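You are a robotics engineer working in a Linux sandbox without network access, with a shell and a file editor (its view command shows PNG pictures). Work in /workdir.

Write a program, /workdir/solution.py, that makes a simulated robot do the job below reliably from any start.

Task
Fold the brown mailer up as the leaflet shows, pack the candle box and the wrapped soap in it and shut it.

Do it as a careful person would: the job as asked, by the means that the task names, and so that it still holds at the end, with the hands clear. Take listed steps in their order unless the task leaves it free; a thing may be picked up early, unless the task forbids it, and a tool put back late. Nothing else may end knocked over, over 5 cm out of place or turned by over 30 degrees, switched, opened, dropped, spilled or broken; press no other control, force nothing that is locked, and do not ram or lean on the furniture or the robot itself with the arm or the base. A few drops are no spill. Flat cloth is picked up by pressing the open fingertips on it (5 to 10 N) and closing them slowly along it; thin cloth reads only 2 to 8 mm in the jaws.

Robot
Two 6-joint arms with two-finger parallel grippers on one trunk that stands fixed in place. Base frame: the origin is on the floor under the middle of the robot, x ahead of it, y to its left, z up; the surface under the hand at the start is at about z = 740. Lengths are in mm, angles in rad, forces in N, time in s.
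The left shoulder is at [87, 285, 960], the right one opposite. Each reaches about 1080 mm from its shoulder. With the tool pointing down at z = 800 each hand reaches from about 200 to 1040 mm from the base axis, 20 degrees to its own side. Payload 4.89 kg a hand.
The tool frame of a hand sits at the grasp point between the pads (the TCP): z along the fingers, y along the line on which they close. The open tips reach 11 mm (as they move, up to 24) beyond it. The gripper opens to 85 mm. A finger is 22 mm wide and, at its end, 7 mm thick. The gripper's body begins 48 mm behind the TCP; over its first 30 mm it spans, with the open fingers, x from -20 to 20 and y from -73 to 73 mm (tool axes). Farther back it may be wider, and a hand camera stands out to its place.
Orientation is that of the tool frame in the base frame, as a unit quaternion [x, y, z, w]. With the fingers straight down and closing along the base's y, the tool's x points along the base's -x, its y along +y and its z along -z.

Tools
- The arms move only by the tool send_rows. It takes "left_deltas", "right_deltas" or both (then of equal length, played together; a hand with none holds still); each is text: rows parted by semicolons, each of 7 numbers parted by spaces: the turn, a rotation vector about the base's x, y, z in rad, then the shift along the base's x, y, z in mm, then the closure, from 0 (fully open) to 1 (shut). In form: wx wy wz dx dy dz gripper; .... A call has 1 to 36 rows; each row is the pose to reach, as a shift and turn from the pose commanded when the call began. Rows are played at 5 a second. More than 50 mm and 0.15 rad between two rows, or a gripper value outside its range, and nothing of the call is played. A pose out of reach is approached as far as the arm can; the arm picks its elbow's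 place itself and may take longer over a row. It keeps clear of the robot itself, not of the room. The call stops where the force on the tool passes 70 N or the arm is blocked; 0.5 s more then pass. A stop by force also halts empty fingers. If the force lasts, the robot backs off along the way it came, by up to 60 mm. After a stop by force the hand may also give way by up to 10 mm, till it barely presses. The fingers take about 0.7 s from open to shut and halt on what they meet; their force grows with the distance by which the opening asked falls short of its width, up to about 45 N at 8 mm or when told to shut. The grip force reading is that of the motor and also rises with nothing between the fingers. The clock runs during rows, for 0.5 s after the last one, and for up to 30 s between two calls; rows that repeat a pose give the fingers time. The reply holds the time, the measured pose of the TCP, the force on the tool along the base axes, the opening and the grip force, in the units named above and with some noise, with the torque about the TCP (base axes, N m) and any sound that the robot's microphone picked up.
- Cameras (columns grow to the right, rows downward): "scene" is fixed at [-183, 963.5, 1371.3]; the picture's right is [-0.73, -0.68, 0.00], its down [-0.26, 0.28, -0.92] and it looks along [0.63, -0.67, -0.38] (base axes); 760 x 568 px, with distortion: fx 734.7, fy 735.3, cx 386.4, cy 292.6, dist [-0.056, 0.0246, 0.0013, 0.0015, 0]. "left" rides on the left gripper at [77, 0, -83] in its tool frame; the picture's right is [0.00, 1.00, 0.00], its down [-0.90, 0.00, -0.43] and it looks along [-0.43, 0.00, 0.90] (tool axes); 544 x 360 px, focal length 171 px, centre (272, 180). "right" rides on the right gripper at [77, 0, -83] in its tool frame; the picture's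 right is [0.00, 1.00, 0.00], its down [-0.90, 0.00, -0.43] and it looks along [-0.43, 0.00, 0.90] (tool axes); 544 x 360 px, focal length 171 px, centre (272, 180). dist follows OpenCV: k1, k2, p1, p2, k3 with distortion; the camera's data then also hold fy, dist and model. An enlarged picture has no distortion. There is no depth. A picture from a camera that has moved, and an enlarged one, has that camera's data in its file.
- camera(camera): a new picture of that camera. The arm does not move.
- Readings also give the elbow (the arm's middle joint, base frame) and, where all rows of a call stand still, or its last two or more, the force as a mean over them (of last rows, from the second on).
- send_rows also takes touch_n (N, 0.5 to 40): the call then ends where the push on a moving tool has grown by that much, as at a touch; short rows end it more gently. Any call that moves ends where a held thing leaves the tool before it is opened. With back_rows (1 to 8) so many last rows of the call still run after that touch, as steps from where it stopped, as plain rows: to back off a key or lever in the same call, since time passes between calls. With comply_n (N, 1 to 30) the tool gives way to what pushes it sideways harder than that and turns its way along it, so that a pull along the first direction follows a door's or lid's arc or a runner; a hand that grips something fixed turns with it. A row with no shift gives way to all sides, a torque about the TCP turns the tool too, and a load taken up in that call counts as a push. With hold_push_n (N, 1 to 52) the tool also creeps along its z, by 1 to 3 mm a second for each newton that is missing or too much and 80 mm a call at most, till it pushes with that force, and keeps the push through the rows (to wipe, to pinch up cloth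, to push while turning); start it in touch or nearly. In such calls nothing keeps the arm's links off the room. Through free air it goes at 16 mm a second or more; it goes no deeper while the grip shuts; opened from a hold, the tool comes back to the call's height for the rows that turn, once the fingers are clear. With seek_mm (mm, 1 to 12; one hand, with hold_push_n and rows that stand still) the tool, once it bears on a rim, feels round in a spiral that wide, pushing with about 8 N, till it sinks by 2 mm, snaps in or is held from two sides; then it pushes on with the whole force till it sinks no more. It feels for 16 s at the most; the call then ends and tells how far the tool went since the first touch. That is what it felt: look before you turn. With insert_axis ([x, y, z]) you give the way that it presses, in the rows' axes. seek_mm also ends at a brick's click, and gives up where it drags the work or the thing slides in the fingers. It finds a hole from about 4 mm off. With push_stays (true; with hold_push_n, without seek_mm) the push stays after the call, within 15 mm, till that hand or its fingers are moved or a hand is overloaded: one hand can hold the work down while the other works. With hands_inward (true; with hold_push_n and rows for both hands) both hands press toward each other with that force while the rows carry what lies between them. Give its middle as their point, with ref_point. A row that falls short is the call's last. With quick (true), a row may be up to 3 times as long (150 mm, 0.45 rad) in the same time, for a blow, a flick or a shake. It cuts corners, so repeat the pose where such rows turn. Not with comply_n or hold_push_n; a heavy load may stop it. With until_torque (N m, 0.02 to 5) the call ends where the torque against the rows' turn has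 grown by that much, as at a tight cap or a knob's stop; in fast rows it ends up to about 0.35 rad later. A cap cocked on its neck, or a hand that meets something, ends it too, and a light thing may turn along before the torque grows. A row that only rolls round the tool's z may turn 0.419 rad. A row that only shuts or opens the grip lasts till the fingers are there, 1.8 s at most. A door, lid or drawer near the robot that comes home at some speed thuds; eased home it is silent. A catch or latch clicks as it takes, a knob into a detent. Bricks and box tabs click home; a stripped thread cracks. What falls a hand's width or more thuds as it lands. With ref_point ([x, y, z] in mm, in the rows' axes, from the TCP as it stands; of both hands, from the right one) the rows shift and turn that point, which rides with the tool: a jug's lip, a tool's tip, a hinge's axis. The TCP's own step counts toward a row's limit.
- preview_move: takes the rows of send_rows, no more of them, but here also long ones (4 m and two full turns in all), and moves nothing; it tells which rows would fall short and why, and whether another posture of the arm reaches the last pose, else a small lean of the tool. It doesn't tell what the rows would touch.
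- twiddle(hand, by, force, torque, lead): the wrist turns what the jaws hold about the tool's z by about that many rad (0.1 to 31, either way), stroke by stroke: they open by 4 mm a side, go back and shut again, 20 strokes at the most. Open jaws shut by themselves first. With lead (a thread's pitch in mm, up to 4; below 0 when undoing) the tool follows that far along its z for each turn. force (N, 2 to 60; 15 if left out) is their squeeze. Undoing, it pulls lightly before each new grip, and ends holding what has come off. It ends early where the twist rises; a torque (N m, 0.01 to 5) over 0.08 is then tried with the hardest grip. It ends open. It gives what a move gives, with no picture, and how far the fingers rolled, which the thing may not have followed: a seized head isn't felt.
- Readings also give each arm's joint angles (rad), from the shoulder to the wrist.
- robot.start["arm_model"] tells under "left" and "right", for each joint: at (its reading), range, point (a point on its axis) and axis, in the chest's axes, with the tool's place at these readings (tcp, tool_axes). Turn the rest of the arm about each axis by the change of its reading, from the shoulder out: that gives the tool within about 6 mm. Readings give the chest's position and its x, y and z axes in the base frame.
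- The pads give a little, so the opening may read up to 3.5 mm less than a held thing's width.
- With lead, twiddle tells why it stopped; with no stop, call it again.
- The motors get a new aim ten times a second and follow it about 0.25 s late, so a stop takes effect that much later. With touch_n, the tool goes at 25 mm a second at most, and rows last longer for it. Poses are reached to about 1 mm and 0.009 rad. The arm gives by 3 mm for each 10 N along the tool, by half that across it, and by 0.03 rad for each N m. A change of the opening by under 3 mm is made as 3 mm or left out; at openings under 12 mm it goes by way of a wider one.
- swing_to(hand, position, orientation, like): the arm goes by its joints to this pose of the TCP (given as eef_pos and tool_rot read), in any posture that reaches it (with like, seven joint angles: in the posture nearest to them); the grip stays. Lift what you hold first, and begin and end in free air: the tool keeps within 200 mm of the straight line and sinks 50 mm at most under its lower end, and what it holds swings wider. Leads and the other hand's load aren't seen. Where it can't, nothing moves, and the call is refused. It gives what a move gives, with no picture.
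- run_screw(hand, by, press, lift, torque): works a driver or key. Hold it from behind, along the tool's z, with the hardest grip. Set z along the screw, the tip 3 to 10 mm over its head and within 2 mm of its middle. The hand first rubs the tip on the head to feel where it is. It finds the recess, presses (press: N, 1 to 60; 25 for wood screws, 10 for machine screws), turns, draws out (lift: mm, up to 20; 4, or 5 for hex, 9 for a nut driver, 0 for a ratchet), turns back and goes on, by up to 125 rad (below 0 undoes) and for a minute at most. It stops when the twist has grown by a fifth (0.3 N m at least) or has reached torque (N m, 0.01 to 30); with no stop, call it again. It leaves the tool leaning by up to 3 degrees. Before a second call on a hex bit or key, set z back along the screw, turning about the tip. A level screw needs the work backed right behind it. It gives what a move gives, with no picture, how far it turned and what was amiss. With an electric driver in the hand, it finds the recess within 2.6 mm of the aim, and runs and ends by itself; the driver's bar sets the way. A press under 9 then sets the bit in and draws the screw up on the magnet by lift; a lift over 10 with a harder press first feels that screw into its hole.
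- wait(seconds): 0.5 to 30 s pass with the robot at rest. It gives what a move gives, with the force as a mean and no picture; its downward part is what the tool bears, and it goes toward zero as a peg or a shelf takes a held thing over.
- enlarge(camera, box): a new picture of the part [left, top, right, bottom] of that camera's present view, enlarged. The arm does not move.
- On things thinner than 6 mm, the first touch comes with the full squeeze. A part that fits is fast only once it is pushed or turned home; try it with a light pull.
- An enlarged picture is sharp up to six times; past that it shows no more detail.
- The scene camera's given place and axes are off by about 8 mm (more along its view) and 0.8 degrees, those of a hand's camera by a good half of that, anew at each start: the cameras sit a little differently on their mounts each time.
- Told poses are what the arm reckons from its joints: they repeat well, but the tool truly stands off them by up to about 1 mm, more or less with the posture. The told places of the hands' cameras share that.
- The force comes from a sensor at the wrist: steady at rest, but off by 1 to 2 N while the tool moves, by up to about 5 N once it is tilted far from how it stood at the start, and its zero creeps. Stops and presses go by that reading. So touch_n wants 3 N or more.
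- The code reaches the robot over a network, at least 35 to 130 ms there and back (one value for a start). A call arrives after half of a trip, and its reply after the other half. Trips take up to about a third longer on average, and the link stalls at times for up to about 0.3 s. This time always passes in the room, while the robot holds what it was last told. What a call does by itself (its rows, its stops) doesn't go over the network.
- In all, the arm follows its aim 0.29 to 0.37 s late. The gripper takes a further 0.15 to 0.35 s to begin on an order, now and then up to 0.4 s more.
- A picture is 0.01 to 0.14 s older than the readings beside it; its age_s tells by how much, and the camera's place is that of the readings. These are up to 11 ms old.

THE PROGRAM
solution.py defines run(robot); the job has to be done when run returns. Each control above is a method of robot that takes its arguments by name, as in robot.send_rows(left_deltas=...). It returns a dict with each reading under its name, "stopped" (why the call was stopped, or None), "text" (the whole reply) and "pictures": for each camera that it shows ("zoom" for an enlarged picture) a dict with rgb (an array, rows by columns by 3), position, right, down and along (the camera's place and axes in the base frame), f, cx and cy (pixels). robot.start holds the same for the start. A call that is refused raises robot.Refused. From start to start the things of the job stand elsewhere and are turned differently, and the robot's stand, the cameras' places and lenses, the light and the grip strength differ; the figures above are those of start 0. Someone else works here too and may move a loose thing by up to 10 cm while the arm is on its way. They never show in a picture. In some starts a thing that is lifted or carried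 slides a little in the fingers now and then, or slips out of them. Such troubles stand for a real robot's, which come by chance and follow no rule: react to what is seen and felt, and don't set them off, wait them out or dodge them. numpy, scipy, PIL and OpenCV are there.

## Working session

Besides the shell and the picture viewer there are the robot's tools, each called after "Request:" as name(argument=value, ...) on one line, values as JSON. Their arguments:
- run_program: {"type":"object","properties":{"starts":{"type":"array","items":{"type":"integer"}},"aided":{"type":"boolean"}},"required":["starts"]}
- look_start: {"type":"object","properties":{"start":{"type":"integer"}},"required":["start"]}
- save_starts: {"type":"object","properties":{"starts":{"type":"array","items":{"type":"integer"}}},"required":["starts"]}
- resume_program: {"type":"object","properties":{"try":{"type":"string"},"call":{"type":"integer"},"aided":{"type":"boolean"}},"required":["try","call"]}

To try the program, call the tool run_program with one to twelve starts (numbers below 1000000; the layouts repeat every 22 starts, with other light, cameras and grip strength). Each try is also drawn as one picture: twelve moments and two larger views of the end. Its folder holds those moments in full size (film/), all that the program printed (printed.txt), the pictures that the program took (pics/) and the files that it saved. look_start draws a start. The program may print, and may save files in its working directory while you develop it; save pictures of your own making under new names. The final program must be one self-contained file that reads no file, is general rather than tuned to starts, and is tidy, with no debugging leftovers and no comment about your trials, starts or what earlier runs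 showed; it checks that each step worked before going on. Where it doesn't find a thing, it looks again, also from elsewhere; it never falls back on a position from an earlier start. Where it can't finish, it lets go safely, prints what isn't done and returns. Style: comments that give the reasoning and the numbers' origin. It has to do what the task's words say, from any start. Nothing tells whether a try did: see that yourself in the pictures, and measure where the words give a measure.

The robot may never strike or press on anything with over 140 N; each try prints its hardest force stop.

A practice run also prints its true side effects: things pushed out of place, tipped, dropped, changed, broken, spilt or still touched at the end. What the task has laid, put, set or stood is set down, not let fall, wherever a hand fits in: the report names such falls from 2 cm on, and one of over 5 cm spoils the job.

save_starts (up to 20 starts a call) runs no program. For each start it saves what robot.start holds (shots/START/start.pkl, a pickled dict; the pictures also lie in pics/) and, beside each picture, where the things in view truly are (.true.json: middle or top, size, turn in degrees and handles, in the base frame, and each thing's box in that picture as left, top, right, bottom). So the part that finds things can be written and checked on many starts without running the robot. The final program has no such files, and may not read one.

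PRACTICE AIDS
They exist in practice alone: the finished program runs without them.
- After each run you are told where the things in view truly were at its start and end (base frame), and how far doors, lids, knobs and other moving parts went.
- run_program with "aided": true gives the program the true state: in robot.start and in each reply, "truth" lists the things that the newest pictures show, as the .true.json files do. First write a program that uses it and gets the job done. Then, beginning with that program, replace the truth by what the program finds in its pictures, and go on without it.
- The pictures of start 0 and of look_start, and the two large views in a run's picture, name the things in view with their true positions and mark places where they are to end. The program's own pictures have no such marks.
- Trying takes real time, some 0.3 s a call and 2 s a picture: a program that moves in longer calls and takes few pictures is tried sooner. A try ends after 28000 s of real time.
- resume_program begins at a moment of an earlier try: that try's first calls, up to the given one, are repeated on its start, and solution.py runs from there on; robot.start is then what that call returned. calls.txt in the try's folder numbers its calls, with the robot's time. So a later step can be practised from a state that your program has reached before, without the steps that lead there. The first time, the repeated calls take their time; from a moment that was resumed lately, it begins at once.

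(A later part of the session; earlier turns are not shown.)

```bash
cd /workdir && cat dev/model.py dev/bot.py dev/hooks.py dev/m.py tmp/ed.py
```

```text
import re
from functools import partial
from typing import Callable, NamedTuple

import cv2
import numpy as np
from scipy.ndimage import map_coordinates
from scipy.optimize import least_squares
from scipy.spatial.transform import Rotation

TABLE = 740.0
UP = np.array([0.0, 0.0, 1.0])
HAND = {1: 'right', -1: 'left'}
GOODS = {'candle box': (150, 48, 18), 'soap': (85, 52, 21)}


class Trouble(Exception):
    """A step did not go as planned."""


def unit(v):
    v = np.asarray(v, float)
    return v / np.linalg.norm(v)


def turn(axis, degrees):
    return cv2.Rodrigues(unit(axis) * np.radians(degrees))[0]


def wrapped(degrees, period=360):
    return (degrees + period / 2) % period - period / 2


def placed(points, place):
    """Points of a thing that stands on the table at place = (x, y, yaw), in the base frame."""
    return points @ turn(UP, place[2]).T + [place[0], place[1], TABLE]


def mirrored(half):
    return half + [(-x, y) for x, y in half[::-1]]


def make_panels():
    panels = {
        'base': (None, (0, 0), (1, 0), mirrored([(108, -61.5), (108, 61.5)])),
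        'front': ('base', (0, -61.5), (-1, 0), mirrored([(105, -61.5), (105, -124)])),
        'back': ('base', (0, 61.5), (1, 0), mirrored([(105, 61.5), (105, 124.3)])),
        'lid': ('back', (0, 124.3), (1, 0), mirrored([(97, 124.3), (97, 244.1)])),
        'tuck': ('lid', (0, 244.1), (1, 0), mirrored([(92, 244.1), (92, 277), (87, 291), (73, 298)])),
    }
    ear = [(105, 63.5), (159, 63.5), (162, 66), (162, 106), (136, 119), (105, 121)]
    right = {
        'front ear': ('front', 105, [(x, -y) for x, y in ear]),
        'back ear': ('back', 105, ear),
        'outer': ('base', 108.2, [(108.2, -62.5), (171.4, -62.5), (171.4, 62.5), (108.2, 62.5)]),
        'top': ('outer', 171.4, [(171.4, -58.5), (178, -58.5), (178, 58.5), (171.4, 58.5)]),
        'inner': ('top', 178, [(178, -58.5), (238.5, -56), (238.5, 56), (178, 58.5)]),
        'wing': ('lid', 97.1, [(97.1, 126), (110, 129), (126, 140), (151, 175), (151, 215), (97.1, 236)]),
    }
    for side in (1, -1):
        for name, (parent, x, outline) in right.items():
            parent = (parent, side) if parent in right else parent
            panels[name, side] = (parent, (side * x, 0), (0, -side), [(side * a, b) for a, b in outline])
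    return panels


PANELS = make_panels()


def folded(panel, angles):
    """Rotation and shift that take a panel of the flat blank to its folded place."""
    parent, (x, y), (ax, ay), _ = PANELS[panel]
    if parent is None:
        return np.eye(3), np.zeros(3)
    rot, shift = folded(parent, angles)
    own, pivot = turn((ax, ay, 0), angles.get(panel, 0)), np.array([x, y, 1.5])
    return rot @ own, shift + rot @ (pivot - own @ pivot)


def spot(panel, angles, x, y, z=1.5):
    rot, shift = folded(panel, angles)
    return rot @ [x, y, z] + shift


def slab(outline, height):
    return np.array([(x, y, z) for z in (0, height) for x, y in outline], float)


SLABS = {panel: slab(outline, 3) for panel, (*_, outline) in PANELS.items()}


def mailer_solids(angles):
    """Corners of each panel, with the creases at these angles."""
    return [SLABS[panel] @ rot.T + shift for panel in PANELS for rot, shift in [folded(panel, angles)]]


def cuboid(length, width, height):
    return slab(mirrored([(length / 2, -width / 2), (length / 2, width / 2)]), height)


def tip_reach(width):
    return np.sqrt(57.5 ** 2 - (width / 2 - 5.5) ** 2) - 33.0


def axes(z, x):
    z = unit(z)
    x = unit(np.asarray(x, float) - z * (z @ x))
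    return np.column_stack([x, np.cross(z, x), z])


def aim(side, lean, toward, camera):
    """Tool axes: wrist leaning by `lean` toward azimuth `toward`; camera at azimuth `camera` before the lean."""
    way = lambda a: np.array([side * np.cos(np.radians(a)), np.sin(np.radians(a)), 0.0])
    return turn(np.cross(UP, way(toward)), lean) @ axes(-UP, way(camera))


class Pose:
    """Tool pose by its TCP, axes and opening."""

    def __init__(self, point, rot, width):
        self.point, self.rot, self.width = np.array(point, float), rot, float(width)

    def moved(self, shift=(0, 0, 0), rot=np.eye(3), about=(0, 0, 0), width=None):
        point = rot @ (self.point - about) + about + np.asarray(shift, float)
        return Pose(point, rot @ self.rot, self.width if width is None else width)

    def backed(self, by, width=None):
        return self.moved(-by * self.rot[:, 2], width=width)

    def tip(self):
        return self.point + self.rot[:, 2] * tip_reach(self.width)


def tips_at(point, rot, width, finger=None):
    """Pose with the middle between the fingertips at point, or the inner edge of the tip that lies toward `finger`."""
    y = 0 if finger is None else np.sign(rot[:, 1] @ finger) * width / 2
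    return Pose(np.asarray(point, float) - rot @ [0, y, tip_reach(width)], rot, width)


def rod_at(point, normal, rot):
    """Shut fingers whose nearest corner touches the face with this outward normal at point."""
    x, y, z = np.asarray(normal) @ rot
    clear = max(11 * abs(x) + 7 * abs(y), 7.5 * abs(x) + 13.2 * abs(y) + 7 * z)
    return tips_at(point + clear * np.asarray(normal), rot, 0)


def finger_at(point, normal, rot, width, finger):
    """One open finger, the one toward `finger`, touching the face with this outward normal at point."""
    x, y, z = np.asarray(normal) @ rot
    y *= -np.sign(rot[:, 1] @ finger)
    clear = max(11 * abs(x) + max(0, 7 * y), 7.5 * abs(x) + 13.2 * y + 7 * z)
    return tips_at(point + clear * np.asarray(normal), rot, width, finger)


class Job:
    """The robot's hands and cameras, and what is known about the things."""

    def __init__(self, robot):
        self.robot, self.reading, self.clicked = robot, robot.start, False
        self.told = {side: self.measured(side) for side in HAND}
        self.mounts = {side: np.zeros(6) for side in HAND}
        self.place, self.angles, self.goods, self.edge, self.views = np.array([680.0, 0, -90]), {}, {}, None, []
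        self.load = None

    def read(self, side, name):
        return self.reading[f'{HAND[side]}_{name}']

    def measured(self, side):
        width = self.read(side, 'grip_width')
        rot = Rotation.from_quat(self.read(side, 'tool_rot')).as_matrix()
        return Pose(self.read(side, 'eef_pos'), rot, 0 if width < 12 else min(85, width))

    def resync(self, side):
        self.told[side] = self.measured(side).moved(width=self.told[side].width)

    def at(self, side, place=None):
        x, y, yaw = self.place if place is None else place
        return self.told[side].moved((-x, -y, -TABLE)).moved(rot=turn(UP, -yaw))

    def height(self, side):
        return self.measured(side).tip()[2] - TABLE

    def push(self, side):
        return self.read(side, 'ft_force')[2]

    def holds(self, side, name):
        return abs(self.read(side, 'grip_width') - GOODS[name][1]) < 4 and self.read(side, 'gripper_force') > 5

    def view(self, side):
        return View(self.robot.camera(camera=HAND[side])['pictures'][HAND[side]], self.mounts[side])

    def rows(self, side, path, step):
        """Poses from the commanded one through the path, within the limits of a row."""
        if (np.linalg.norm(self.read(side, 'ft_force')) < 3
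                and np.linalg.norm(self.measured(side).point - self.told[side].point) > 2.5):
            self.resync(side)
        rows = [self.told[side]]
        for b in path:
            a = rows[-1]
            swing = Rotation.from_matrix(b.rot @ a.rot.T).as_rotvec()
            count = int(max(np.linalg.norm(b.point - a.point) / step, np.linalg.norm(swing) / 0.14)) + 1
            rows += [Pose(a.point + k * (b.point - a.point), cv2.Rodrigues(k * swing)[0] @ a.rot,
                          a.width + k * (b.width - a.width)) for k in np.arange(1, count + 1) / count]
        return rows[1:]

    def deltas(self, side, rows):
        a = self.told[side]
        return ';'.join(' '.join(f'{v:.4f}' for v in (*Rotation.from_matrix(b.rot @ a.rot.T).as_rotvec(),
                                                      *(b.point - a.point), np.clip(1 - b.width / 85, 0, 1)))
                        for b in rows)

    def go(self, paths, step=45, hold=0, place=None, **options):
        """Move the hands along paths given in the mailer's frame, or in that of `place`. Tells if a touch ended it."""
        x, y, yaw = self.place if place is None else place
        paths = {side: [pose.moved((x, y, TABLE), turn(UP, yaw)) for pose in path + path[-1:] * hold]
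                 for side, path in paths.items()}
        while any(paths.values()):
            rows = {side: self.rows(side, path, step) for side, path in paths.items()}
            count = max(map(len, rows.values()))
            rows = {side: own + own[-1:] * (count - len(own)) for side, own in rows.items()}
            reply = self.reading = self.robot.send_rows(
                **{f'{HAND[side]}_deltas': self.deltas(side, own[:36]) for side, own in rows.items()}, **options)
            self.clicked |= 'click' in reply['text']
            stop = re.search(r'stopped in row (\d+).*', reply['text'])
            short = re.findall(r'short by ([\d.]+) mm and ([\d.]+) rad', reply['text'])
            played = min(int(stop[1]) if stop else 36, count)
            for side, own in rows.items():
                self.told[side] = own[played - 1]
                if reply['stopped'] or short or 'hold_push_n' in options:
                    self.resync(side)
            if self.load and not self.holds(*self.load[:2]):
                self.load = None
                raise Trouble('it has slipped out of the fingers')
            if stop and 'as much as was asked' in stop[0]:
                return True
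            if stop and 'held thing left' in stop[0]:
                played -= 1
            elif reply['stopped']:
                raise Trouble(reply['stopped'])
            if any(float(mm) > 15 or float(rad) > 0.2 for mm, rad in short):
                raise Trouble('a pose is out of reach')
            paths = {side: own[played:] for side, own in rows.items()}
        return False


import sys, os, pickle, json, time
np.set_printoptions(precision=0, suppress=True, linewidth=220)
LOG = open('log.txt', 'w')
def log(*a): LOG.write(' '.join(map(str, a)) + '\n'); LOG.flush()
NAMES = {'front wall': 'front', 'back wall': 'back', 'lid': 'lid', 'tuck flap': 'tuck'}
for _s, _h in HAND.items():
    for _a, _b in (('front ear',) * 2, ('back ear',) * 2, ('outer wall', 'outer'), ('wall top', 'top'), ('inner wall', 'inner'), ('lid wing', 'wing')): NAMES[f'{_h} {_a}'] = (_b, _s)
def ab(n): return n[0].upper() if isinstance(n, str) else 'RL'[n[1] < 0] + ''.join(w[0] for w in n[0].split()).lower()


class Spy:
    def __init__(self, robot):
        self.r, self.start, self.n, self.T, self.A, self.fresh, self.pics = robot, robot.start, 0, {}, {}, {}, []
        self.note(robot.start)
    def note(self, o):
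        self.fresh = {}
        for t in o.get('truth') or []:
            n = t['name'].replace('brown mailer ', '').replace('wrapped ', '')
            if n in NAMES: self.A[NAMES[n]] = self.fresh[NAMES[n]] = t['now']
            elif 'centre' in t:
                if n in self.T and np.linalg.norm(np.subtract(t['centre'], self.T[n]['centre'])) > 12 and n != 'brown mailer': log('      *', n, self.T[n]['centre'], '->', t['centre'], t['yaw'], 'tilt', t['tilt'])
                self.T[n] = t
    def place(self, n='brown mailer'):
        t = self.T.get(n); return None if t is None else np.array([*t['centre'][:2], t['yaw']])
    def __getattr__(self, k):
        def call(**kw):
            self.n += 1; o = getattr(self.r, k)(**kw); self.note(o)
            if k == 'camera': self.pics.append(o['pictures'][kw['camera']])
            if k == 'send_rows':
                for l in o['text'].split('\n'):
                    if not l.startswith(('time', 'left_', 'right_', 'chest', 'stops so far', 'left joints', 'right joints')) and 'held thing left' not in l: log('      >>', l[:170])
            return o
        return call


_go, _view = Job.go, Job.view
def go(self, paths, *a, **k):
    f = sys._getframe(1); r = self.robot
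    try: return _go(self, paths, *a, **k)
    finally:
        pl = self.place if k.get('place') is None or not np.any(k['place']) else k['place']; R = turn(UP, -pl[2])
        st = ' | '.join('%s%s F%s w%.0f g%.0f' % (HAND[s][0], R @ (self.measured(s).tip() - [pl[0], pl[1], TABLE]), R @ self.read(s, 'ft_force'), self.read(s, 'grip_width'), self.read(s, 'gripper_force')) for s in paths)
        d = '' if r.place() is None or self.place is None else 'd%s' % np.r_[(turn(UP, -self.place[2]) @ np.r_[(r.place() - self.place)[:2], 0])[:2], wrapped(r.place()[2] - self.place[2])]
        log('  %s:%d #%d' % (f.f_code.co_name[:11], f.f_lineno - f.f_code.co_firstlineno, r.n), re.sub(r'\[ +', '[', re.sub(r'\.(?=[ \]])', '', re.sub(' +', ' ', ' '.join([st, *['(%.0f)' % self.push(s) for s in HAND if s not in paths], d])))), ' '.join('%s=%.0f' % (ab(n), v) for n, v in r.fresh.items() if abs(v) > 1.5 and abs(v - r.shown.get(n, 0)) > 1.5))
        r.shown.update({n: v for n, v in r.fresh.items() if abs(v - r.shown.get(n, 0)) > 1.5})
Job.go = go
RECORD = []
def spied(fn):
    @__import__("functools").wraps(fn)
    def call(job, *a, **k):
        r = job.robot; n = len(r.pics); before = (None if job.place is None else np.array(job.place), dict(job.angles))
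        try: return fn(job, *a, **k)
        finally:
            RECORD.append(dict(fn=fn.__name__, args=a, before=before, pics=r.pics[n:], mounts={s: m.copy() for s, m in job.mounts.items()}, true=r.place(), A=dict(r.A), T=dict(r.T), n=r.n))
            pickle.dump(RECORD, open('looks.pkl', 'wb'))
            e = '' if r.place() is None else 'err %.1f %.1f %.1f' % (*(job.place - r.place())[:2], wrapped(job.place[2] - r.place()[2]))
            log('  LOOK', fn.__name__, '%.1f %.1f %.1f' % tuple(job.place), e, ' '.join('%s=%.0f' % (ab(h), v) + ('/%.0f' % r.A[h] if h in r.A else '') for h, v in job.angles.items()), *(['edge', job.edge, *(' '.join('%.1f' % v for v in m) + ';' for m in job.mounts.values())] if fn.__name__ != 'look' else []))
    return call
look, survey, calibrate = map(spied, (look, survey, calibrate))
STEPS[0], STEPS[2] = STEPS[0]._replace(action=survey), STEPS[2]._replace(action=calibrate)
_print = print
def print(*a, **k):
    _print(*a, **k)
    if not k: log('TROUBLE', *a)


def dev_run(robot, resume=None, last=99, first=None, patch=None):
    spy = Spy(robot); spy.shown = {}; job = Job(spy); states = {}
    if resume:
        states = pickle.load(open('/workdir/runs/%s/states.pkl' % resume[0], 'rb')); first = resume[1] if first is None else first
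        spy.n, state = states[resume[1]]; job.__dict__.update(state)
        if patch: patch(job)
    for k in range(first or 0, min(last + 1, len(STEPS))):
        step = STEPS[k]
        states[k] = (spy.n, pickle.loads(pickle.dumps({n: v for n, v in job.__dict__.items() if n in ('mounts', 'place', 'angles', 'goods', 'edge', 'seen')}))); pickle.dump(states, open('states.pkl', 'wb'))
        log('STEP', k, step.words, 'from call', spy.n, 't=%.0f' % job.reading['time'] if 'time' in job.reading else '')
        try: carry_out(job, step)
        except Trouble as t:
            print('GIVE UP', step.words, t); return


def run(robot):
    dev_run(robot)
import re
def sub(f,a,b,n=1):
    s=open(f).read(); assert s.count(a)>=1,(f,a); open(f,'w').write(s.replace(a,b) if n==0 else s.replace(a,b,n))
def fn(f,name,new):
    s=open(f).read()
    m=re.search(r'^def %s\([^\n]*\n(?:(?:[ \t][^\n]*)?\n)*'%name,s,re.M); assert m,name
    open(f,'w').write(s[:m.start()]+(new.strip('\n')+'\n\n\n' if new else '')+s[m.end():])
L='dev/looks.py'; S='dev/stages.py'; B='dev/bot.py'; H='dev/hooks.py'; M='dev/model.py'; V='dev/sight.py'
```

```bash
cd /workdir && cat dev/sight.py dev/looks.py; cat dev/chk.py
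```

```text
class View:
    """A hand camera's picture, sorted by colour."""

    def __init__(self, picture, mount):
        self.mount = mount
        self.focal, self.centre = picture['f'], np.array([picture['cx'], picture['cy']]) - 0.5
        self.position = np.array(picture['position'], float)
        self.axes = np.column_stack([picture[k] for k in ('right', 'down', 'along')]).astype(float)
        rgb = cv2.GaussianBlur(picture['rgb'].astype(np.float32), (0, 0), 0.7) + 2
        red, blue = np.log(rgb[..., 0] / rgb[..., 1]), np.log(rgb[..., 2] / rgb[..., 1])
        lit = rgb.max(axis=2) > 30
        green = lit & (red < -0.1) & (blue < -0.1)
        if green.sum() < 500:
            raise Trouble('the table is not in view')
        table_red = np.median(red[green])
        red, blue = red - table_red, blue - np.median(blue[green])
        self.masks = {'table': lit & (red < 0.09) & (abs(blue) < 0.15),
                      'card': lit & (red > 0.27) & (-0.35 < blue) & (blue < 0.03),
                      'candle box': lit & (red > 0.2) & (blue < -0.42) & (blue < -1.3 * red),
                      'soap': lit & (red > 0.25) & (blue > 0.33)}
        self.borders = self.find_borders(rgb[..., 0] - np.exp(table_red + 0.17) * rgb[..., 1])

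    def find_borders(self, redness):
        """Sub-pixel points at which each thing borders on the table."""
        inside = (redness > 0).astype(np.uint8)
        points = np.argwhere(inside > cv2.erode(inside, cv2.getStructuringElement(cv2.MORPH_CROSS, (3, 3))))[::2]
        slope = np.stack(np.gradient(cv2.GaussianBlur(redness, (0, 0), 1)), axis=-1)[tuple(points.T)]
        inward = slope / (np.linalg.norm(slope, axis=1, keepdims=True) + 1e-6)
        sample = lambda image, t: map_coordinates(image.astype(np.float32), (points + t * inward).T, order=1)
        profile = np.array([sample(redness, t) for t in np.arange(-3, 2.6, 0.5)])
        share = np.clip((profile - profile[0]) / np.maximum(profile[-1] - profile[0], 1), 0, 1)
        exact = points + (2.75 - 0.5 * share.sum(axis=0))[:, None] * inward
        beside_table = sample(self.masks['table'], -3) * sample(self.masks['table'], -4.5) > 0.5
        near = {name: sample(cv2.dilate(self.masks[name].astype(np.uint8), np.ones((5, 5))), 1) > 0 for name in GOODS}
        near['card'] = (sample(self.masks['card'], 2.5) > 0.5) & ~np.any(list(near.values()), axis=0)
        return {name: exact[beside_table & chosen, ::-1] for name, chosen in near.items()}

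    def camera(self):
        return self.position + self.axes @ self.mount[:3], self.axes @ cv2.Rodrigues(np.radians(self.mount[3:]))[0]

    def pixels(self, points):
        position, axes = self.camera()
        seen = (points - position) @ axes
        return self.centre + self.focal * seen[..., :2] / np.maximum(seen[..., 2:], 10)

    def shows(self, image, points):
        """Value of an image at these points in the room; 0 where they are out of view."""
        column, row = np.moveaxis(np.rint(self.pixels(points)).astype(int), -1, 0)
        return np.pad(image, 1)[np.clip(row + 1, 0, image.shape[0] + 1), np.clip(column + 1, 0, image.shape[1] + 1)]

    def on_plane(self, pixels, z):
        position, axes = self.camera()
        rays = np.c_[(pixels - self.centre) / self.focal, np.ones(len(pixels))] @ axes.T
        return position + rays * ((z - position[2]) / np.minimum(rays[:, 2:], -0.05))

    def misfit(self, name, solids):
        """How far (px) each border point of a thing lies outside the outline of these convex solids."""
        gaps = np.full(len(self.borders[name]), np.inf)
        for corners in np.split(self.pixels(np.vstack(solids)), np.cumsum([len(s) for s in solids[:-1]], dtype=int)):
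            hull = corners[cv2.convexHull(corners.astype(np.float32), returnPoints=False)[:, 0]]
            along = np.roll(hull, -1, axis=0) - hull
            normals = along[:, ::-1] * [1, -1] / np.linalg.norm(along, axis=1, keepdims=True)
            gaps = np.minimum(gaps, (self.borders[name] @ normals.T - (hull * normals).sum(axis=1)).max(axis=1))
        return gaps


def search(views, solids, middle, span, step):
    """The few places (x, y, yaw) on a grid at which the solids lie most on card and least on the table."""
    mix = np.random.default_rng(0).dirichlet
    points = np.vstack([mix(np.full(len(s), 0.1), 16) @ s for s in solids])
    xs, ys, yaws = (np.arange(m - s, m + s + 1, d) for m, s, d in zip(middle, span, step))
    shifts = np.stack(np.meshgrid(xs, ys, 0), axis=-1).reshape(-1, 1, 3)
    images = [view.masks['card'] - 1.0 * view.masks['table'] for view in views]
    scores = np.array([sum(view.shows(image, placed(points, (0, 0, yaw)) + shifts).mean(axis=1)
                           for view, image in zip(views, images)) for yaw in yaws])
    best = np.pad(scores.max(axis=1), 1, constant_values=-np.inf)
    peaks = np.flatnonzero((best[1:-1] >= best[:-2]) & (best[1:-1] > best[2:]) & (best[1:-1] > best.max() - 0.3))
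    return [(*shifts[scores[k].argmax(), 0, :2], yaws[k]) for k in peaks]


def misfits(views, name, solids, place):
    solids = [placed(s, place) for s in solids]
    return np.concatenate([view.misfit(name, solids) for view in views])


def refine(misfit, guess, spread):
    """Least squares on border points, of which some belong to other things: the tolerance narrows from 4 px to 1."""
    guess = values = np.array(guess, float)
    for scale in (4, 1):
        def residuals(x):
            gaps = misfit(x)
            return np.r_[gaps / np.hypot(1, gaps / scale), (x - guess) / spread]
        values = least_squares(residuals, values, x_scale=spread, xtol=1e-5, ftol=1e-4, max_nfev=25).x
    return values


def standby(side):
    return tips_at([side * 290, -30, 210], aim(side, 15, 0, -90), 85)


def find_good(views, name, floor=0):
    """Place of a good that lies this high above the table, or None."""
    length, width, height = GOODS[name]
    blobs = []
    for view in views:
        mask = cv2.morphologyEx(view.masks[name].astype(np.uint8), cv2.MORPH_CLOSE, np.ones((5, 5)))
        for contour in cv2.findContours(mask, cv2.RETR_EXTERNAL, cv2.CHAIN_APPROX_NONE)[0]:
            outline = view.on_plane(contour[:, 0], TABLE + floor + height / 2)[:, :2]
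            (x, y), (a, b), yaw = cv2.minAreaRect(outline.astype(np.float32))
            if x < 1150 and abs(y) < 620 and 0.6 < max(a, b) / length < 1.6 and 0.5 < min(a, b) / width < 2:
                blobs.append((cv2.contourArea(contour), view, (x, y, yaw if a > b else yaw + 90)))
    if not blobs:
        return None
    _, view, place = max(blobs, key=lambda blob: blob[0])
    return refine(lambda x: misfits([view], name, [cuboid(length, width, height) + floor * UP], x), place, np.array([15., 15, 15]))


def find_edge(views):
    """The table's front edge: where, in line with the robot, the green begins."""
    xs = np.arange(300, 800, 2.0)
    cells = np.stack(np.meshgrid(xs, np.arange(-400, 401, 10), TABLE), axis=-1)[:, :, 0]
    green = np.mean([view.shows(view.masks['table'], cells) for view in views], axis=(0, 1))
    return xs[np.argmax(green > green.max() / 3)]


def cost(views, angles, place):
    return np.minimum(misfits(views, 'card', mailer_solids(angles), place) ** 2, 9).sum()


def fit_mailer(views, angles, place):
    """Place and crease angles that bring the model's outline onto the card's."""
    hinges = list(angles)
    x = refine(lambda x: misfits(views, 'card', mailer_solids(dict(zip(hinges, x[3:]))), x[:3]),
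               [*place, *angles.values()], np.array([30, 30, 15] + [4] * len(hinges)))
    return x[:3], dict(zip(hinges, x[3:]))


def find_mailer(views, angles, middle, span, step):
    fits = [fit_mailer(views, angles, place) for place in search(views, mailer_solids(angles), middle, span, step)]
    return min(fits, key=lambda fit: cost(views, fit[1], fit[0]))


def seen_well(views, angles, place):
    gaps = abs(misfits(views, 'card', mailer_solids(angles), place))
    return np.sum(gaps < 3) > max(120, 0.6 * np.sum(gaps < 25))


def overviews(job):
    """Pairs of pictures of the whole table, from ever other places."""
    for x, y in ((680, 190), (740, 340), (600, 260)):
        job.go({s: [tips_at([s * y, 0, 290], aim(s, 10, 90, -90), 85)] for s in HAND}, hold=1, place=(x, 0, -90))
        job.views = [job.view(side) for side in HAND]
        yield job.views


def seek_good(job, name):
    for views in overviews(job):
        place = find_good(views, name)
        if place is not None:
            return place
    raise Trouble(f'the {name} is not to be seen')


def seek_mailer(job):
    for views in overviews(job):
        place, angles = find_mailer(views, job.angles, (750, 0, 0), (300, 400, 175), (20, 20, 10))
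        if seen_well(views, angles, place):
            return place
    raise Trouble('the mailer is not to be seen')


def survey(job):
    job.place = seek_mailer(job)
    job.edge = find_edge(job.views)
    for name in GOODS:
        place = find_good(job.views, name)
        job.goods[name] = seek_good(job, name) if place is None else place


def calibrate(job):
    views = []
    for x, y, z, lean, toward, camera in ((190, 60, 230, 8, 180, 20), (150, -90, 250, 20, 0, -150), (290, -30, 210, 15, 0, -90)):
        job.go({s: [tips_at([s * x, y, z], aim(s, lean, toward, camera), 85)] for s in HAND}, hold=1)
        views += [job.view(side) for side in HAND]

    def misfit(x):
        job.mounts[1][:], job.mounts[-1][:] = x[3:9], x[9:]
        return misfits(views, 'card', mailer_solids({}), x[:3])

    x = refine(misfit, [*job.place, *np.zeros(12)], np.array([30, 30, 15] + [5, 5, 5, 0.5, 0.5, 0.5] * 2))
    misfit(x)
    job.place, job.edge = x[:3], find_edge(views[-2:])


def look(job, expected):
    """Find the mailer anew, and measure the creases that were just worked."""
    job.angles.update(expected)
    for _ in range(2):
        job.go({side: [standby(side)] for side in HAND}, hold=1, place=(*job.place[:2], -90))
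        job.views = views = [job.view(side) for side in HAND]
        place, angles = find_mailer(views, job.angles, job.place, (120, 120, 42), (12, 12, 6))
        for hinge, wanted in expected.items():
            angles[hinge] = min(range(-40, 121, 5), key=lambda a: cost(views, {**angles, hinge: a}, place) + ((a - wanted) / 8) ** 2)
        place, job.angles = fit_mailer(views, angles, place)
        if seen_well(views, job.angles, place):
            job.place = place
            return
        job.place = seek_mailer(job)


import sys; sys.path.insert(0,'/workdir/dev')
from model import *
import kin
np.set_printoptions(precision=1,suppress=True,linewidth=200)
def nm(n): return n if isinstance(n,str) else n[0]+('R' if n[1]>0 else 'L')
def cloud(p,parts=('padp','padm','body')):
    g=kin.gripper(p.width); return np.vstack([g[k] for k in parts])@p.rot.T+p.point
def clear(p,ang,touch=(),table=True,k=3):
    """clearances; for panels in touch the pads are left out"""
    A=cloud(p); B=cloud(p,('body',)); out={}
    for n in PANELS:
        r,t=folded(n,ang); out[nm(n)]=kin.panel_dist(B if n in touch else A,r,t+r@[0,0,1.5],np.array(PANELS[n][3],float))
        if n in touch: out[nm(n)+'(pad)']=kin.panel_dist(cloud(p,('padp','padm')),r,t+r@[0,0,1.5],np.array(PANELS[n][3],float))
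    if table: out['table']=(B if 'table' in touch else A)[:,2].min()
    return out
def show(p,ang,touch=(),table=True,k=4):
    o=clear(p,ang,touch,table); return ' '.join('%s=%.0f'%x for x in sorted(o.items(),key=lambda x:x[1])[:k])
MW=turn(UP,-90)
def arm(side,p,cx=675,q=None):
    a=kin.Arm(HAND[side]); P=MW@p.point+[cx,0,740]; q,e=a.ik(P,MW@p.rot,q,n=80); return q,e,a.caps(q)
def arms(pl,pr,cx=675):
    ql,el,cl=arm(-1,pl,cx); qr,er,cr=arm(1,pr,cx)
    d=min(kin.segd(a[0],a[1],b[0],b[1])-a[2]-b[2] for a in cl for b in cr)
    from scipy.spatial import cKDTree
    g=cKDTree(cloud(pl)).query(cloud(pr))[0].min()
    return 'errL %.0f errR %.0f arm-arm %.0f grip-grip %.0f'%(el,er,d,g)
```

```bash
cd /workdir && sed -n '/STEP 7/,$p' runs/054_start1/log.txt | cut -c1-200 | head -90; echo; echo =======; sed -n '/STEP 7/,$p' runs/054_start0/log.txt | cut -c1-200 | head -45
```

```text
STEP 7 roll and latch the right wall from call 175 t=386
  grip_front:2 #176 l[-45 -66 38] F[-2 1 1] w60 g0 (0) d[0 -1 1] 
  grip_front:3 #177 l[-45 -61 39] F[0 0 5] w3 g43 (-0) d[-2 -0 -0] F=90
  grip_front:5 #178 l[-45 -61 39] F[-3 -2 11] w3 g43 (-0) d[-2 -0 1] 
  crease_side:6 #179 l[-48 -62 50] F[-2 0 1] w3 g43 | r[226 -8 30] F[-1 -0 -0] w85 g0 d[-2 -1 -0] F=87 Lo=4
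  crease_side:8 #180 r[196 -8 30] F[-0 -1 0] w85 g0 (1) d[-3 -0 -0] 
  crease_side:9 #181 l[-45 -61 39] F[-1 -1 9] w3 g43 (-0) d[-2 -0 1] Ri=2 Rt=2 F=90 Ro=4
  crease_side:10 #182 r[151 -8 115] F[2 1 0] w85 g1 (9) d[-2 1 1] Ri=8 Rt=9 Ro=41 Rfe=86
  crease_side:11 #183 r[50 -8 82] F[3 -0 6] w76 g2 (7) d[-3 1 1] Ri=11 Rt=50 Ro=90 Rfe=90 Rbe=99
  crease_side:12 #184 r[160 -8 104] F[-1 0 0] w75 g0 (8) d[-2 -0 1] Rt=23 Ro=47 Rfe=87 Rbe=85
  press_ears:1 #185 l[-46 -61 40] F[-1 1 1] w40 g0 (0) d[-2 -0 1] F=76 Rfe=84
  press_ears:2 #186 l[-112 -0 71] F[0 -0 0] w81 g0 (1) d[-2 -0 1] 
  press_ears:3 #187 l[-111 1 52] F[1 -1 7] w21 g0 (1) d[-2 -0 1] Rfe=86
  press_ears:4 #188 l[-111 1 50] F[0 -1 11] w22 g0 (0) d[-2 -0 1] Rfe=88 Rbe=88
  raise_side:3 #189 r[94 -8 64] F[2 0 2] w56 g0 (12) d[-2 -0 1] Rt=61 Ri=12 Ro=90 Rfe=90 Rbe=90 Rw=-2
  fold_side:9 #190 l[-111 0 51] F[-1 -1 5] w21 g0 (2) d[-2 -0 1] 
  fold_side:10 #191 r[99 -8 20] F[-1 1 3] w33 g0 (6) d[-2 -0 1] Ri=61 Rt=98 F=91
  latch:4 #192 r[96 -8 20] F[-1 1 1] w31 g0 (5) d[-2 -0 1] Ri=59
  squeeze:1 #193 r[105 -8 21] F[1 1 2] w9 g34 (6) d[-1 1 -0] Ri=110 Rt=70 Lfe=82 Lbe=83
  squeeze:4 #194 r[105 -8 20] F[0 0 0] w24 g0 (6) d[-1 1 -0] Ri=102 Rt=77
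  latch:6 #195 r[105 37 20] F[0 -2 -1] w24 g0 (6) d[-1 1 -0] B=91
  squeeze:1 #196 r[105 37 20] F[2 -0 0] w9 g47 (8) d[-1 1 -0] Rt=79
  squeeze:4 #197 r[105 37 20] F[0 -2 -0] w24 g0 (6) d[-1 1 -0] Ri=100
      >> heard: click, click
  latch:8 #198 r[113 37 17] F[-5 -2 9] w25 g4 (6) d[0 1 -0] Ri=98 Rt=82
  latch:11 #199 r[113 37 15] F[-3 -4 27] w24 g2 (5) d[0 1 -0] Ri=86 Rt=94
  latch:11 #200 r[113 36 14] F[-4 -4 44] w24 g1 (5) d[0 1 -0] 
  latch:16 #201 r[105 37 21] F[0 -2 -1] w24 g0 (6) d[1 1 -0] 
  latch:17 #202 r[105 -13 85] F[0 -1 -1] w40 g0 (6) d[1 1 -0] 
  let_up:1 #203 l[-111 0 69] F[-0 -1 -1] w21 g0 (-1) d[0 1 -0] 
  let_up:2 #204 l[-111 0 175] F[-0 -0 -1] w21 g0 (-1) d[0 1 -0] 
  look:4 #205 r[290 -30 210] F[0 0 1] w85 g0 | l[-290 -30 209] F[-0 -0 -0] w85 g0 d[0 1 -0] 
  LOOK look 679.2 1.5 -91.2 err 1.2 -0.5 -0.2 F=90/91 L=-2/-2 Rbe=90/90 Lbe=87/82 Rfe=90/90 Lfe=86/81 B=90/90 Ro=93/90 Rt=85/95 Ri=85/85
STEP 8 roll and latch the left wall from call 207 t=480
  grip_front:2 #208 r[45 -67 38] F[-0 -0 1] w59 g0 (-0) d[-0 -1 0] 
  grip_front:3 #209 r[45 -63 38] F[-1 1 1] w3 g43 (-0) d[-0 -1 0] 
  grip_front:5 #210 r[45 -61 38] F[1 -1 8] w3 g43 (0) d[-1 -0 0] 
  crease_side:6 #211 r[49 -61 43] F[-1 -1 4] w3 g43 | l[-226 -8 30] F[-1 1 1] w85 g0 d[0 1 0] 
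  crease_side:8 #212 l[-196 -8 30] F[-2 1 1] w85 g0 (4) d[0 1 0] 
  crease_side:9 #213 r[45 -62 38] F[2 -1 4] w3 g43 (1) d[0 -0 0] Li=2 Lt=2 Lo=5
  crease_side:10 #214 l[-152 -9 114] F[-3 1 1] w85 g1 (4) d[0 1 0] Li=10 Lt=11 Lo=40 Lfe=85 Lbe=85
  crease_side:11 #215 l[-51 -8 82] F[-2 0 5] w76 g2 (4) d[1 -0 -1] Lt=55 Lo=90 Lfe=90 Lbe=90
  crease_side:12 #216 l[-161 -8 103] F[-1 1 0] w75 g0 (3) d[0 -0 0] Lt=25 Lo=47 Lfe=87 Lbe=86
  raise_side:3 #217 l[-93 -8 63] F[-3 -0 2] w56 g0 (2) d[1 -0 0] Lt=64 Li=10 Lo=90 Lfe=90 Lbe=90
  fold_side:10 #218 l[-100 -8 20] F[1 -1 1] w33 g1 (2) d[0 -0 0] Li=60 Lt=98
  latch:4 #219 l[-97 -8 20] F[1 -1 0] w31 g1 (2) d[0 -0 0] Li=58
  squeeze:1 #220 l[-105 -8 21] F[1 -1 3] w9 g48 (2) d[-1 -0 0] Li=108 Lt=72
  squeeze:4 #221 l[-105 -8 19] F[0 -0 -1] w24 g0 (7) d[0 -0 0] Li=102 Lt=78
  latch:6 #222 l[-105 37 20] F[-1 -1 0] w24 g0 (3) d[0 -0 0] 
  squeeze:1 #223 l[-105 37 19] F[-2 -1 0] w9 g47 (8) d[0 -0 0] Lt=79
  squeeze:4 #224 l[-105 37 19] F[-1 -1 0] w24 g0 (4) d[0 -0 0] Li=100
      >> heard: click, click
  latch:8 #225 l[-113 36 18] F[4 -2 10] w25 g5 (4) d[-1 -0 0] Lt=82
  latch:11 #226 l[-113 36 16] F[4 -4 28] w25 g4 (0) d[-1 -0 0] Li=86 Lt=94
  latch:11 #227 l[-113 36 15] F[2 -6 45] w24 g2 (2) d[-1 -0 0] 
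  latch:16 #228 l[-105 37 20] F[-1 -1 0] w24 g0 (6) d[-1 -0 0] 
  latch:17 #229 l[-105 -13 84] F[-1 -1 0] w40 g0 (2) d[0 -0 0] 
  let_go:2 #230 r[46 -62 38] F[-0 0 0] w40 g0 (0) d[0 -0 0] 
  let_go:3 #231 r[84 -62 118] F[-1 -0 0] w40 g0 (0) d[0 -0 0] 
  look:4 #232 r[289 -30 210] F[-0 -0 -0] w85 g0 | l[-290 -30 209] F[-0 0 -0] w85 g0 d[0 -0 0] 
  LOOK look 679.9 1.1 -91.4 err 0.9 0.1 -0.4 F=90/90 L=-2/-1 Rbe=90/90 Lbe=90/90 Rfe=90/90 Lfe=90/90 B=90/90 Ro=92/90 Rt=85/94 Ri=85/86 Lo=92/90 Lt=100/95 Li=85/86
STEP 9 pack the candle box from call 234 t=551
  take:4 #235 l[0 -1 127] F[0 -0 -0] w85 g0 (-0) d[0 -1 0] 
  take:12 #237 l[0 -0 29] F[0 -1 -1] w81 g0 (0) d[0 -1 0] 
  take:13 #238 l[0 -0 7] F[0 -0 -0] w81 g0 (0) d[0 -1 0] 
  take:14 #239 l[0 -0 6] F[0 -0 -1] w48 g17 (-0) d[0 -1 0] 
      * candle box [760.0, 473.0, 750.0] -> [760.0, 473.0, 790.0] 70.0 tilt 0
  pack:4 #240 l[1 -0 47] F[1 -0 -2] w48 g18 (0) d[0 -1 0] 
      * candle box [760.0, 473.0, 790.0] -> [676.0, 2.0, 768.0] 89.0 tilt 0
  pack:5 #241 l[0 -4 24] F[1 -1 -1] w48 g18 (0) d[0 0 0] 
      * candle box [676.0, 2.0, 768.0] -> [675.0, 3.0, 756.0] 89.0 tilt 0
  set_down:2 #242 l[-0 -5 13] F[0 -0 -1] w48 g10 (0) d[-1 0 -1] 
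  set_down:4 #243 l[-0 -5 14] F[0 -1 -1] w54 g0 (0) d[-1 -3 0] B=88
  set_down:5 #244 l[-0 -4 115] F[0 -1 -1] w55 g0 (0) d[-1 -2 -1] 
  pack:8 #246 l[-190 -14 134] F[0 -0 -1] w55 g0 (-0) d[-1 -2 -1] 
  look:4 #247 r[290 -30 209] F[-0 0 0] w85 g0 | l[-290 -30 210] F[0 0 -1] w85 g0 d[-1 -2 -1] 
  LOOK look 678.7 1.9 -91.8 err 0.7 -0.1 0.2 F=89/89 L=-2/-2 Rbe=90/90 Lbe=90/90 Rfe=90/90 Lfe=90/90 B=89/89 Ro=92/90 Rt=85/94 Ri=85/86 Lo=92/90 Lt=100/94 Li=85/86
STEP 10 pack the soap from call 249 t=585
  take:4 #250 r[0 -1 130] F[1 0 0] w85 g0 (-0) d[-0 -1 -0] 
  take:12 #252 r[-0 -0 32] F[1 0 0] w80 g0 (-0) d[-0 -1 -0] 
  take:13 #253 r[-0 -0 10] F[1 1 1] w80 g0 (-0) d[-0 -1 -0] 
  take:14 #254 r[-0 -0 10] F[0 0 -0] w52 g18 (-0) d[-0 -1 -0] 
      * soap [819.0, -403.0, 751.0] -> [819.0, -403.0, 791.0] 84.0 tilt 0
  pack:4 #255 r[-0 -0 50] F[-0 1 -0] w52 g17 (-0) d[-0 -1 -0] 
      * soap [819.0, -403.0, 791.0] -> [673.0, 1.0, 788.0] 88.0 tilt 0
  pack:5 #256 r[-1 -6 47] F[-0 0 -1] w52 g18 (-1) d[-0 -1 -0] 
      * soap [673.0, 1.0, 788.0] -> [673.0, 1.0, 775.0] 88.0 tilt 0
  set_down:2 #257 r[-0 -6 34] F[-0 0 -1] w52 g18 (-0) d[-0 -1 -0] 
  set_down:4 #258 r[-0 -6 36] F[-1 -0 0] w58 g0 (-0) d[-0 -1 -0] 
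  set_down:5 #259 r[-0 -6 135] F[1 1 -0] w58 g0 (-0) d[-0 -1 -0] 

=======
STEP 7 roll and latch the right wall from call 108 t=268
  grip_front:2 #109 l[-45 -66 38] F[-0 -1 -0] w60 g0 (0) d[-0 -0 0] 
  grip_front:3 #110 l[-46 -61 39] F[0 -1 2] w3 g40 (0) d[-2 -0 0] F=90
  grip_front:5 #111 l[-46 -61 39] F[0 -2 7] w3 g40 (0) d[-2 -0 0] 
  crease_side:6 #112 l[-49 -61 50] F[0 -1 -0] w3 g40 | r[225 -7 30] F[-1 1 1] w85 g0 d[-2 -0 0] F=87 Lo=4
  crease_side:8 #113 r[195 -8 30] F[-1 1 1] w85 g0 (-0) d[-2 -0 0] 
  crease_side:9 #114 l[-46 -61 39] F[1 -1 7] w3 g40 (0) d[-2 -0 0] Ri=2 Rt=2 F=90 Ro=5
  crease_side:10 #115 r[150 -8 115] F[-1 2 -0] w85 g1 (8) d[-2 1 0] Ri=8 Rt=9 Ro=41
  crease_side:11 #116 r[49 -7 83] F[1 1 6] w76 g2 (7) d[-3 1 0] Ri=11 Rt=50 Ro=90 Rfe=90 Rbe=99
  crease_side:12 #117 r[160 -8 103] F[-1 1 1] w75 g0 (7) d[-2 1 0] Rt=23 Ro=47 Rfe=86 Rbe=84
  press_ears:1 #118 l[-47 -61 40] F[-0 -1 -0] w40 g0 (1) d[-2 1 0] F=76 Rfe=84
  press_ears:2 #119 l[-111 -1 70] F[-0 -1 0] w81 g0 (1) d[-2 1 0] 
  press_ears:3 #120 l[-111 1 52] F[0 -0 6] w22 g0 (1) d[-2 1 0] 
  press_ears:4 #121 l[-112 2 47] F[1 -1 8] w23 g0 (1) d[-2 1 0] Ro=45 Rfe=88 Rbe=87
  raise_side:3 #122 r[92 -8 64] F[2 3 3] w56 g0 (12) d[-2 1 0] Rt=62 Ri=11 Ro=90 Rfe=90 Rbe=90
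  fold_side:9 #123 l[-112 1 48] F[-0 -1 5] w22 g0 (2) d[-2 1 0] 
  fold_side:10 #124 r[98 -8 19] F[-1 0 2] w33 g0 (5) d[-2 1 0] Ri=83 Ro=88 Rt=77 F=91
  latch:4 #125 r[95 -8 20] F[-1 1 0] w30 g1 (6) d[-2 1 0] Ri=82
  squeeze:1 #126 r[104 -8 20] F[2 1 0] w9 g31 (6) d[-1 1 0] Ri=111 Rt=70 Lbe=83 Lfe=82
  squeeze:4 #127 r[104 -8 20] F[-1 1 0] w24 g1 (6) d[-1 1 0] Ri=105 Rt=65
  latch:6 #128 r[105 38 21] F[1 -0 2] w24 g1 (6) d[4 12 5] Ri=102 Ro=90 Lfe=75 Lbe=78 Lw=-2
  squeeze:1 #129 r[103 37 21] F[1 -2 2] w10 g45 (4) d[-1 15 2] Ri=114 Lfe=79 Lbe=81 B=91
  squeeze:4 #130 r[104 37 20] F[-2 1 0] w24 g1 (6) d[-1 15 2] Ri=107
  latch:8 #131 r[112 37 18] F[-6 -1 9] w25 g3 (7) d[2 16 2] Ri=109 Rt=69 Lfe=77
  latch:11 #132 r[112 37 17] F[-4 -3 30] w24 g2 (6) d[2 16 2] 
  latch:11 #133 r[112 36 16] F[-4 -4 44] w24 g1 (5) d[2 16 2] 
  latch:11 #134 r[112 36 16] F[-3 -4 55] w24 g1 (5) d[2 16 2] 
  latch:11 #135 r[112 36 15] F[-3 -3 61] w24 g1 (5) d[2 16 2] 
  latch:11 #136 r[112 36 15] F[-3 -3 64] w24 g1 (4) d[2 16 2] 
  latch:11 #137 r[112 36 15] F[-3 -2 64] w24 g0 (5) d[2 16 2] 
  latch:16 #138 r[103 37 20] F[-2 1 -1] w24 g1 (7) d[2 16 2] Ri=104 Rt=64 B=83
  latch:17 #139 r[104 -13 85] F[-1 1 -1] w40 g1 (4) d[15 -10 -8] Rt=47 Ri=76 Ro=83 Lfe=70 Rbe=88 Lbe=76 Lo=8
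TROUBLE Trying to roll and latch the right wall: the tabs have not clicked home.
  retreat:10 #140 r[104 -13 85] F[-1 1 -1] w40 g1 (4) d[15 -10 -8] 
  retreat:11 #141 r[104 -56 200] F[-1 1 -1] w40 g0 (4) d[16 -12 -8] Lfe=62 Lbe=69 Ri=66
  retreat:10 #142 l[-112 1 52] F[-2 -1 6] w41 g0 (-0) d[17 -12 -8] Lbe=66 F=85 B=76 Rt=42
  retreat:11 #143 l[-112 -0 178] F[0 -0 -0] w40 g0 (-1) d[17 -12 -8] Lfe=66 Rfe=84 Ro=51 Rbe=84
  look:4 #144 r[289 -30 211] F[-0 0 0] w85 g0 | l[-290 -30 210] F[0 -0 -0] w85 g0 d[17 -12 -8] 
  LOOK look 668.7 -13.1 -98.5 err -0.3 0.9 -0.5 F=76/85 L=1/-1 Rbe=87/84 Lbe=82/66 Rfe=91/84 Lfe=81/66 B=73/76 Ro=51/51 Rt=64/42 Ri=43/65
  grip_front:2 #147 l[-45 -65 38] F[-0 -1 0] w60 g0 (1) d[1 0 0] F=76 B=74
  grip_front:3 #148 l[-45 -61 38] F[0 -2 2] w3 g40 (0) d[-1 0 0] F=90 B=73 Rfe=87
  grip_front:5 #149 l[-45 -61 38] F[-1 -2 6] w3 g40 (0) d[-1 0 0] 
  centre:7 #150 l[-45 -60 38] F[2 -0 5] w3 g40 (0) d[0 1 0] B=71
  let_go:2 #151 l[-46 -61 39] F[-0 -1 -0] w40 g0 (0) d[-1 1 0] F=76 Rfe=84
  let_go:3 #152 l[-84 -61 118] F[-0 -1 -0] w40 g0 (1) d[-1 1 0] 
```

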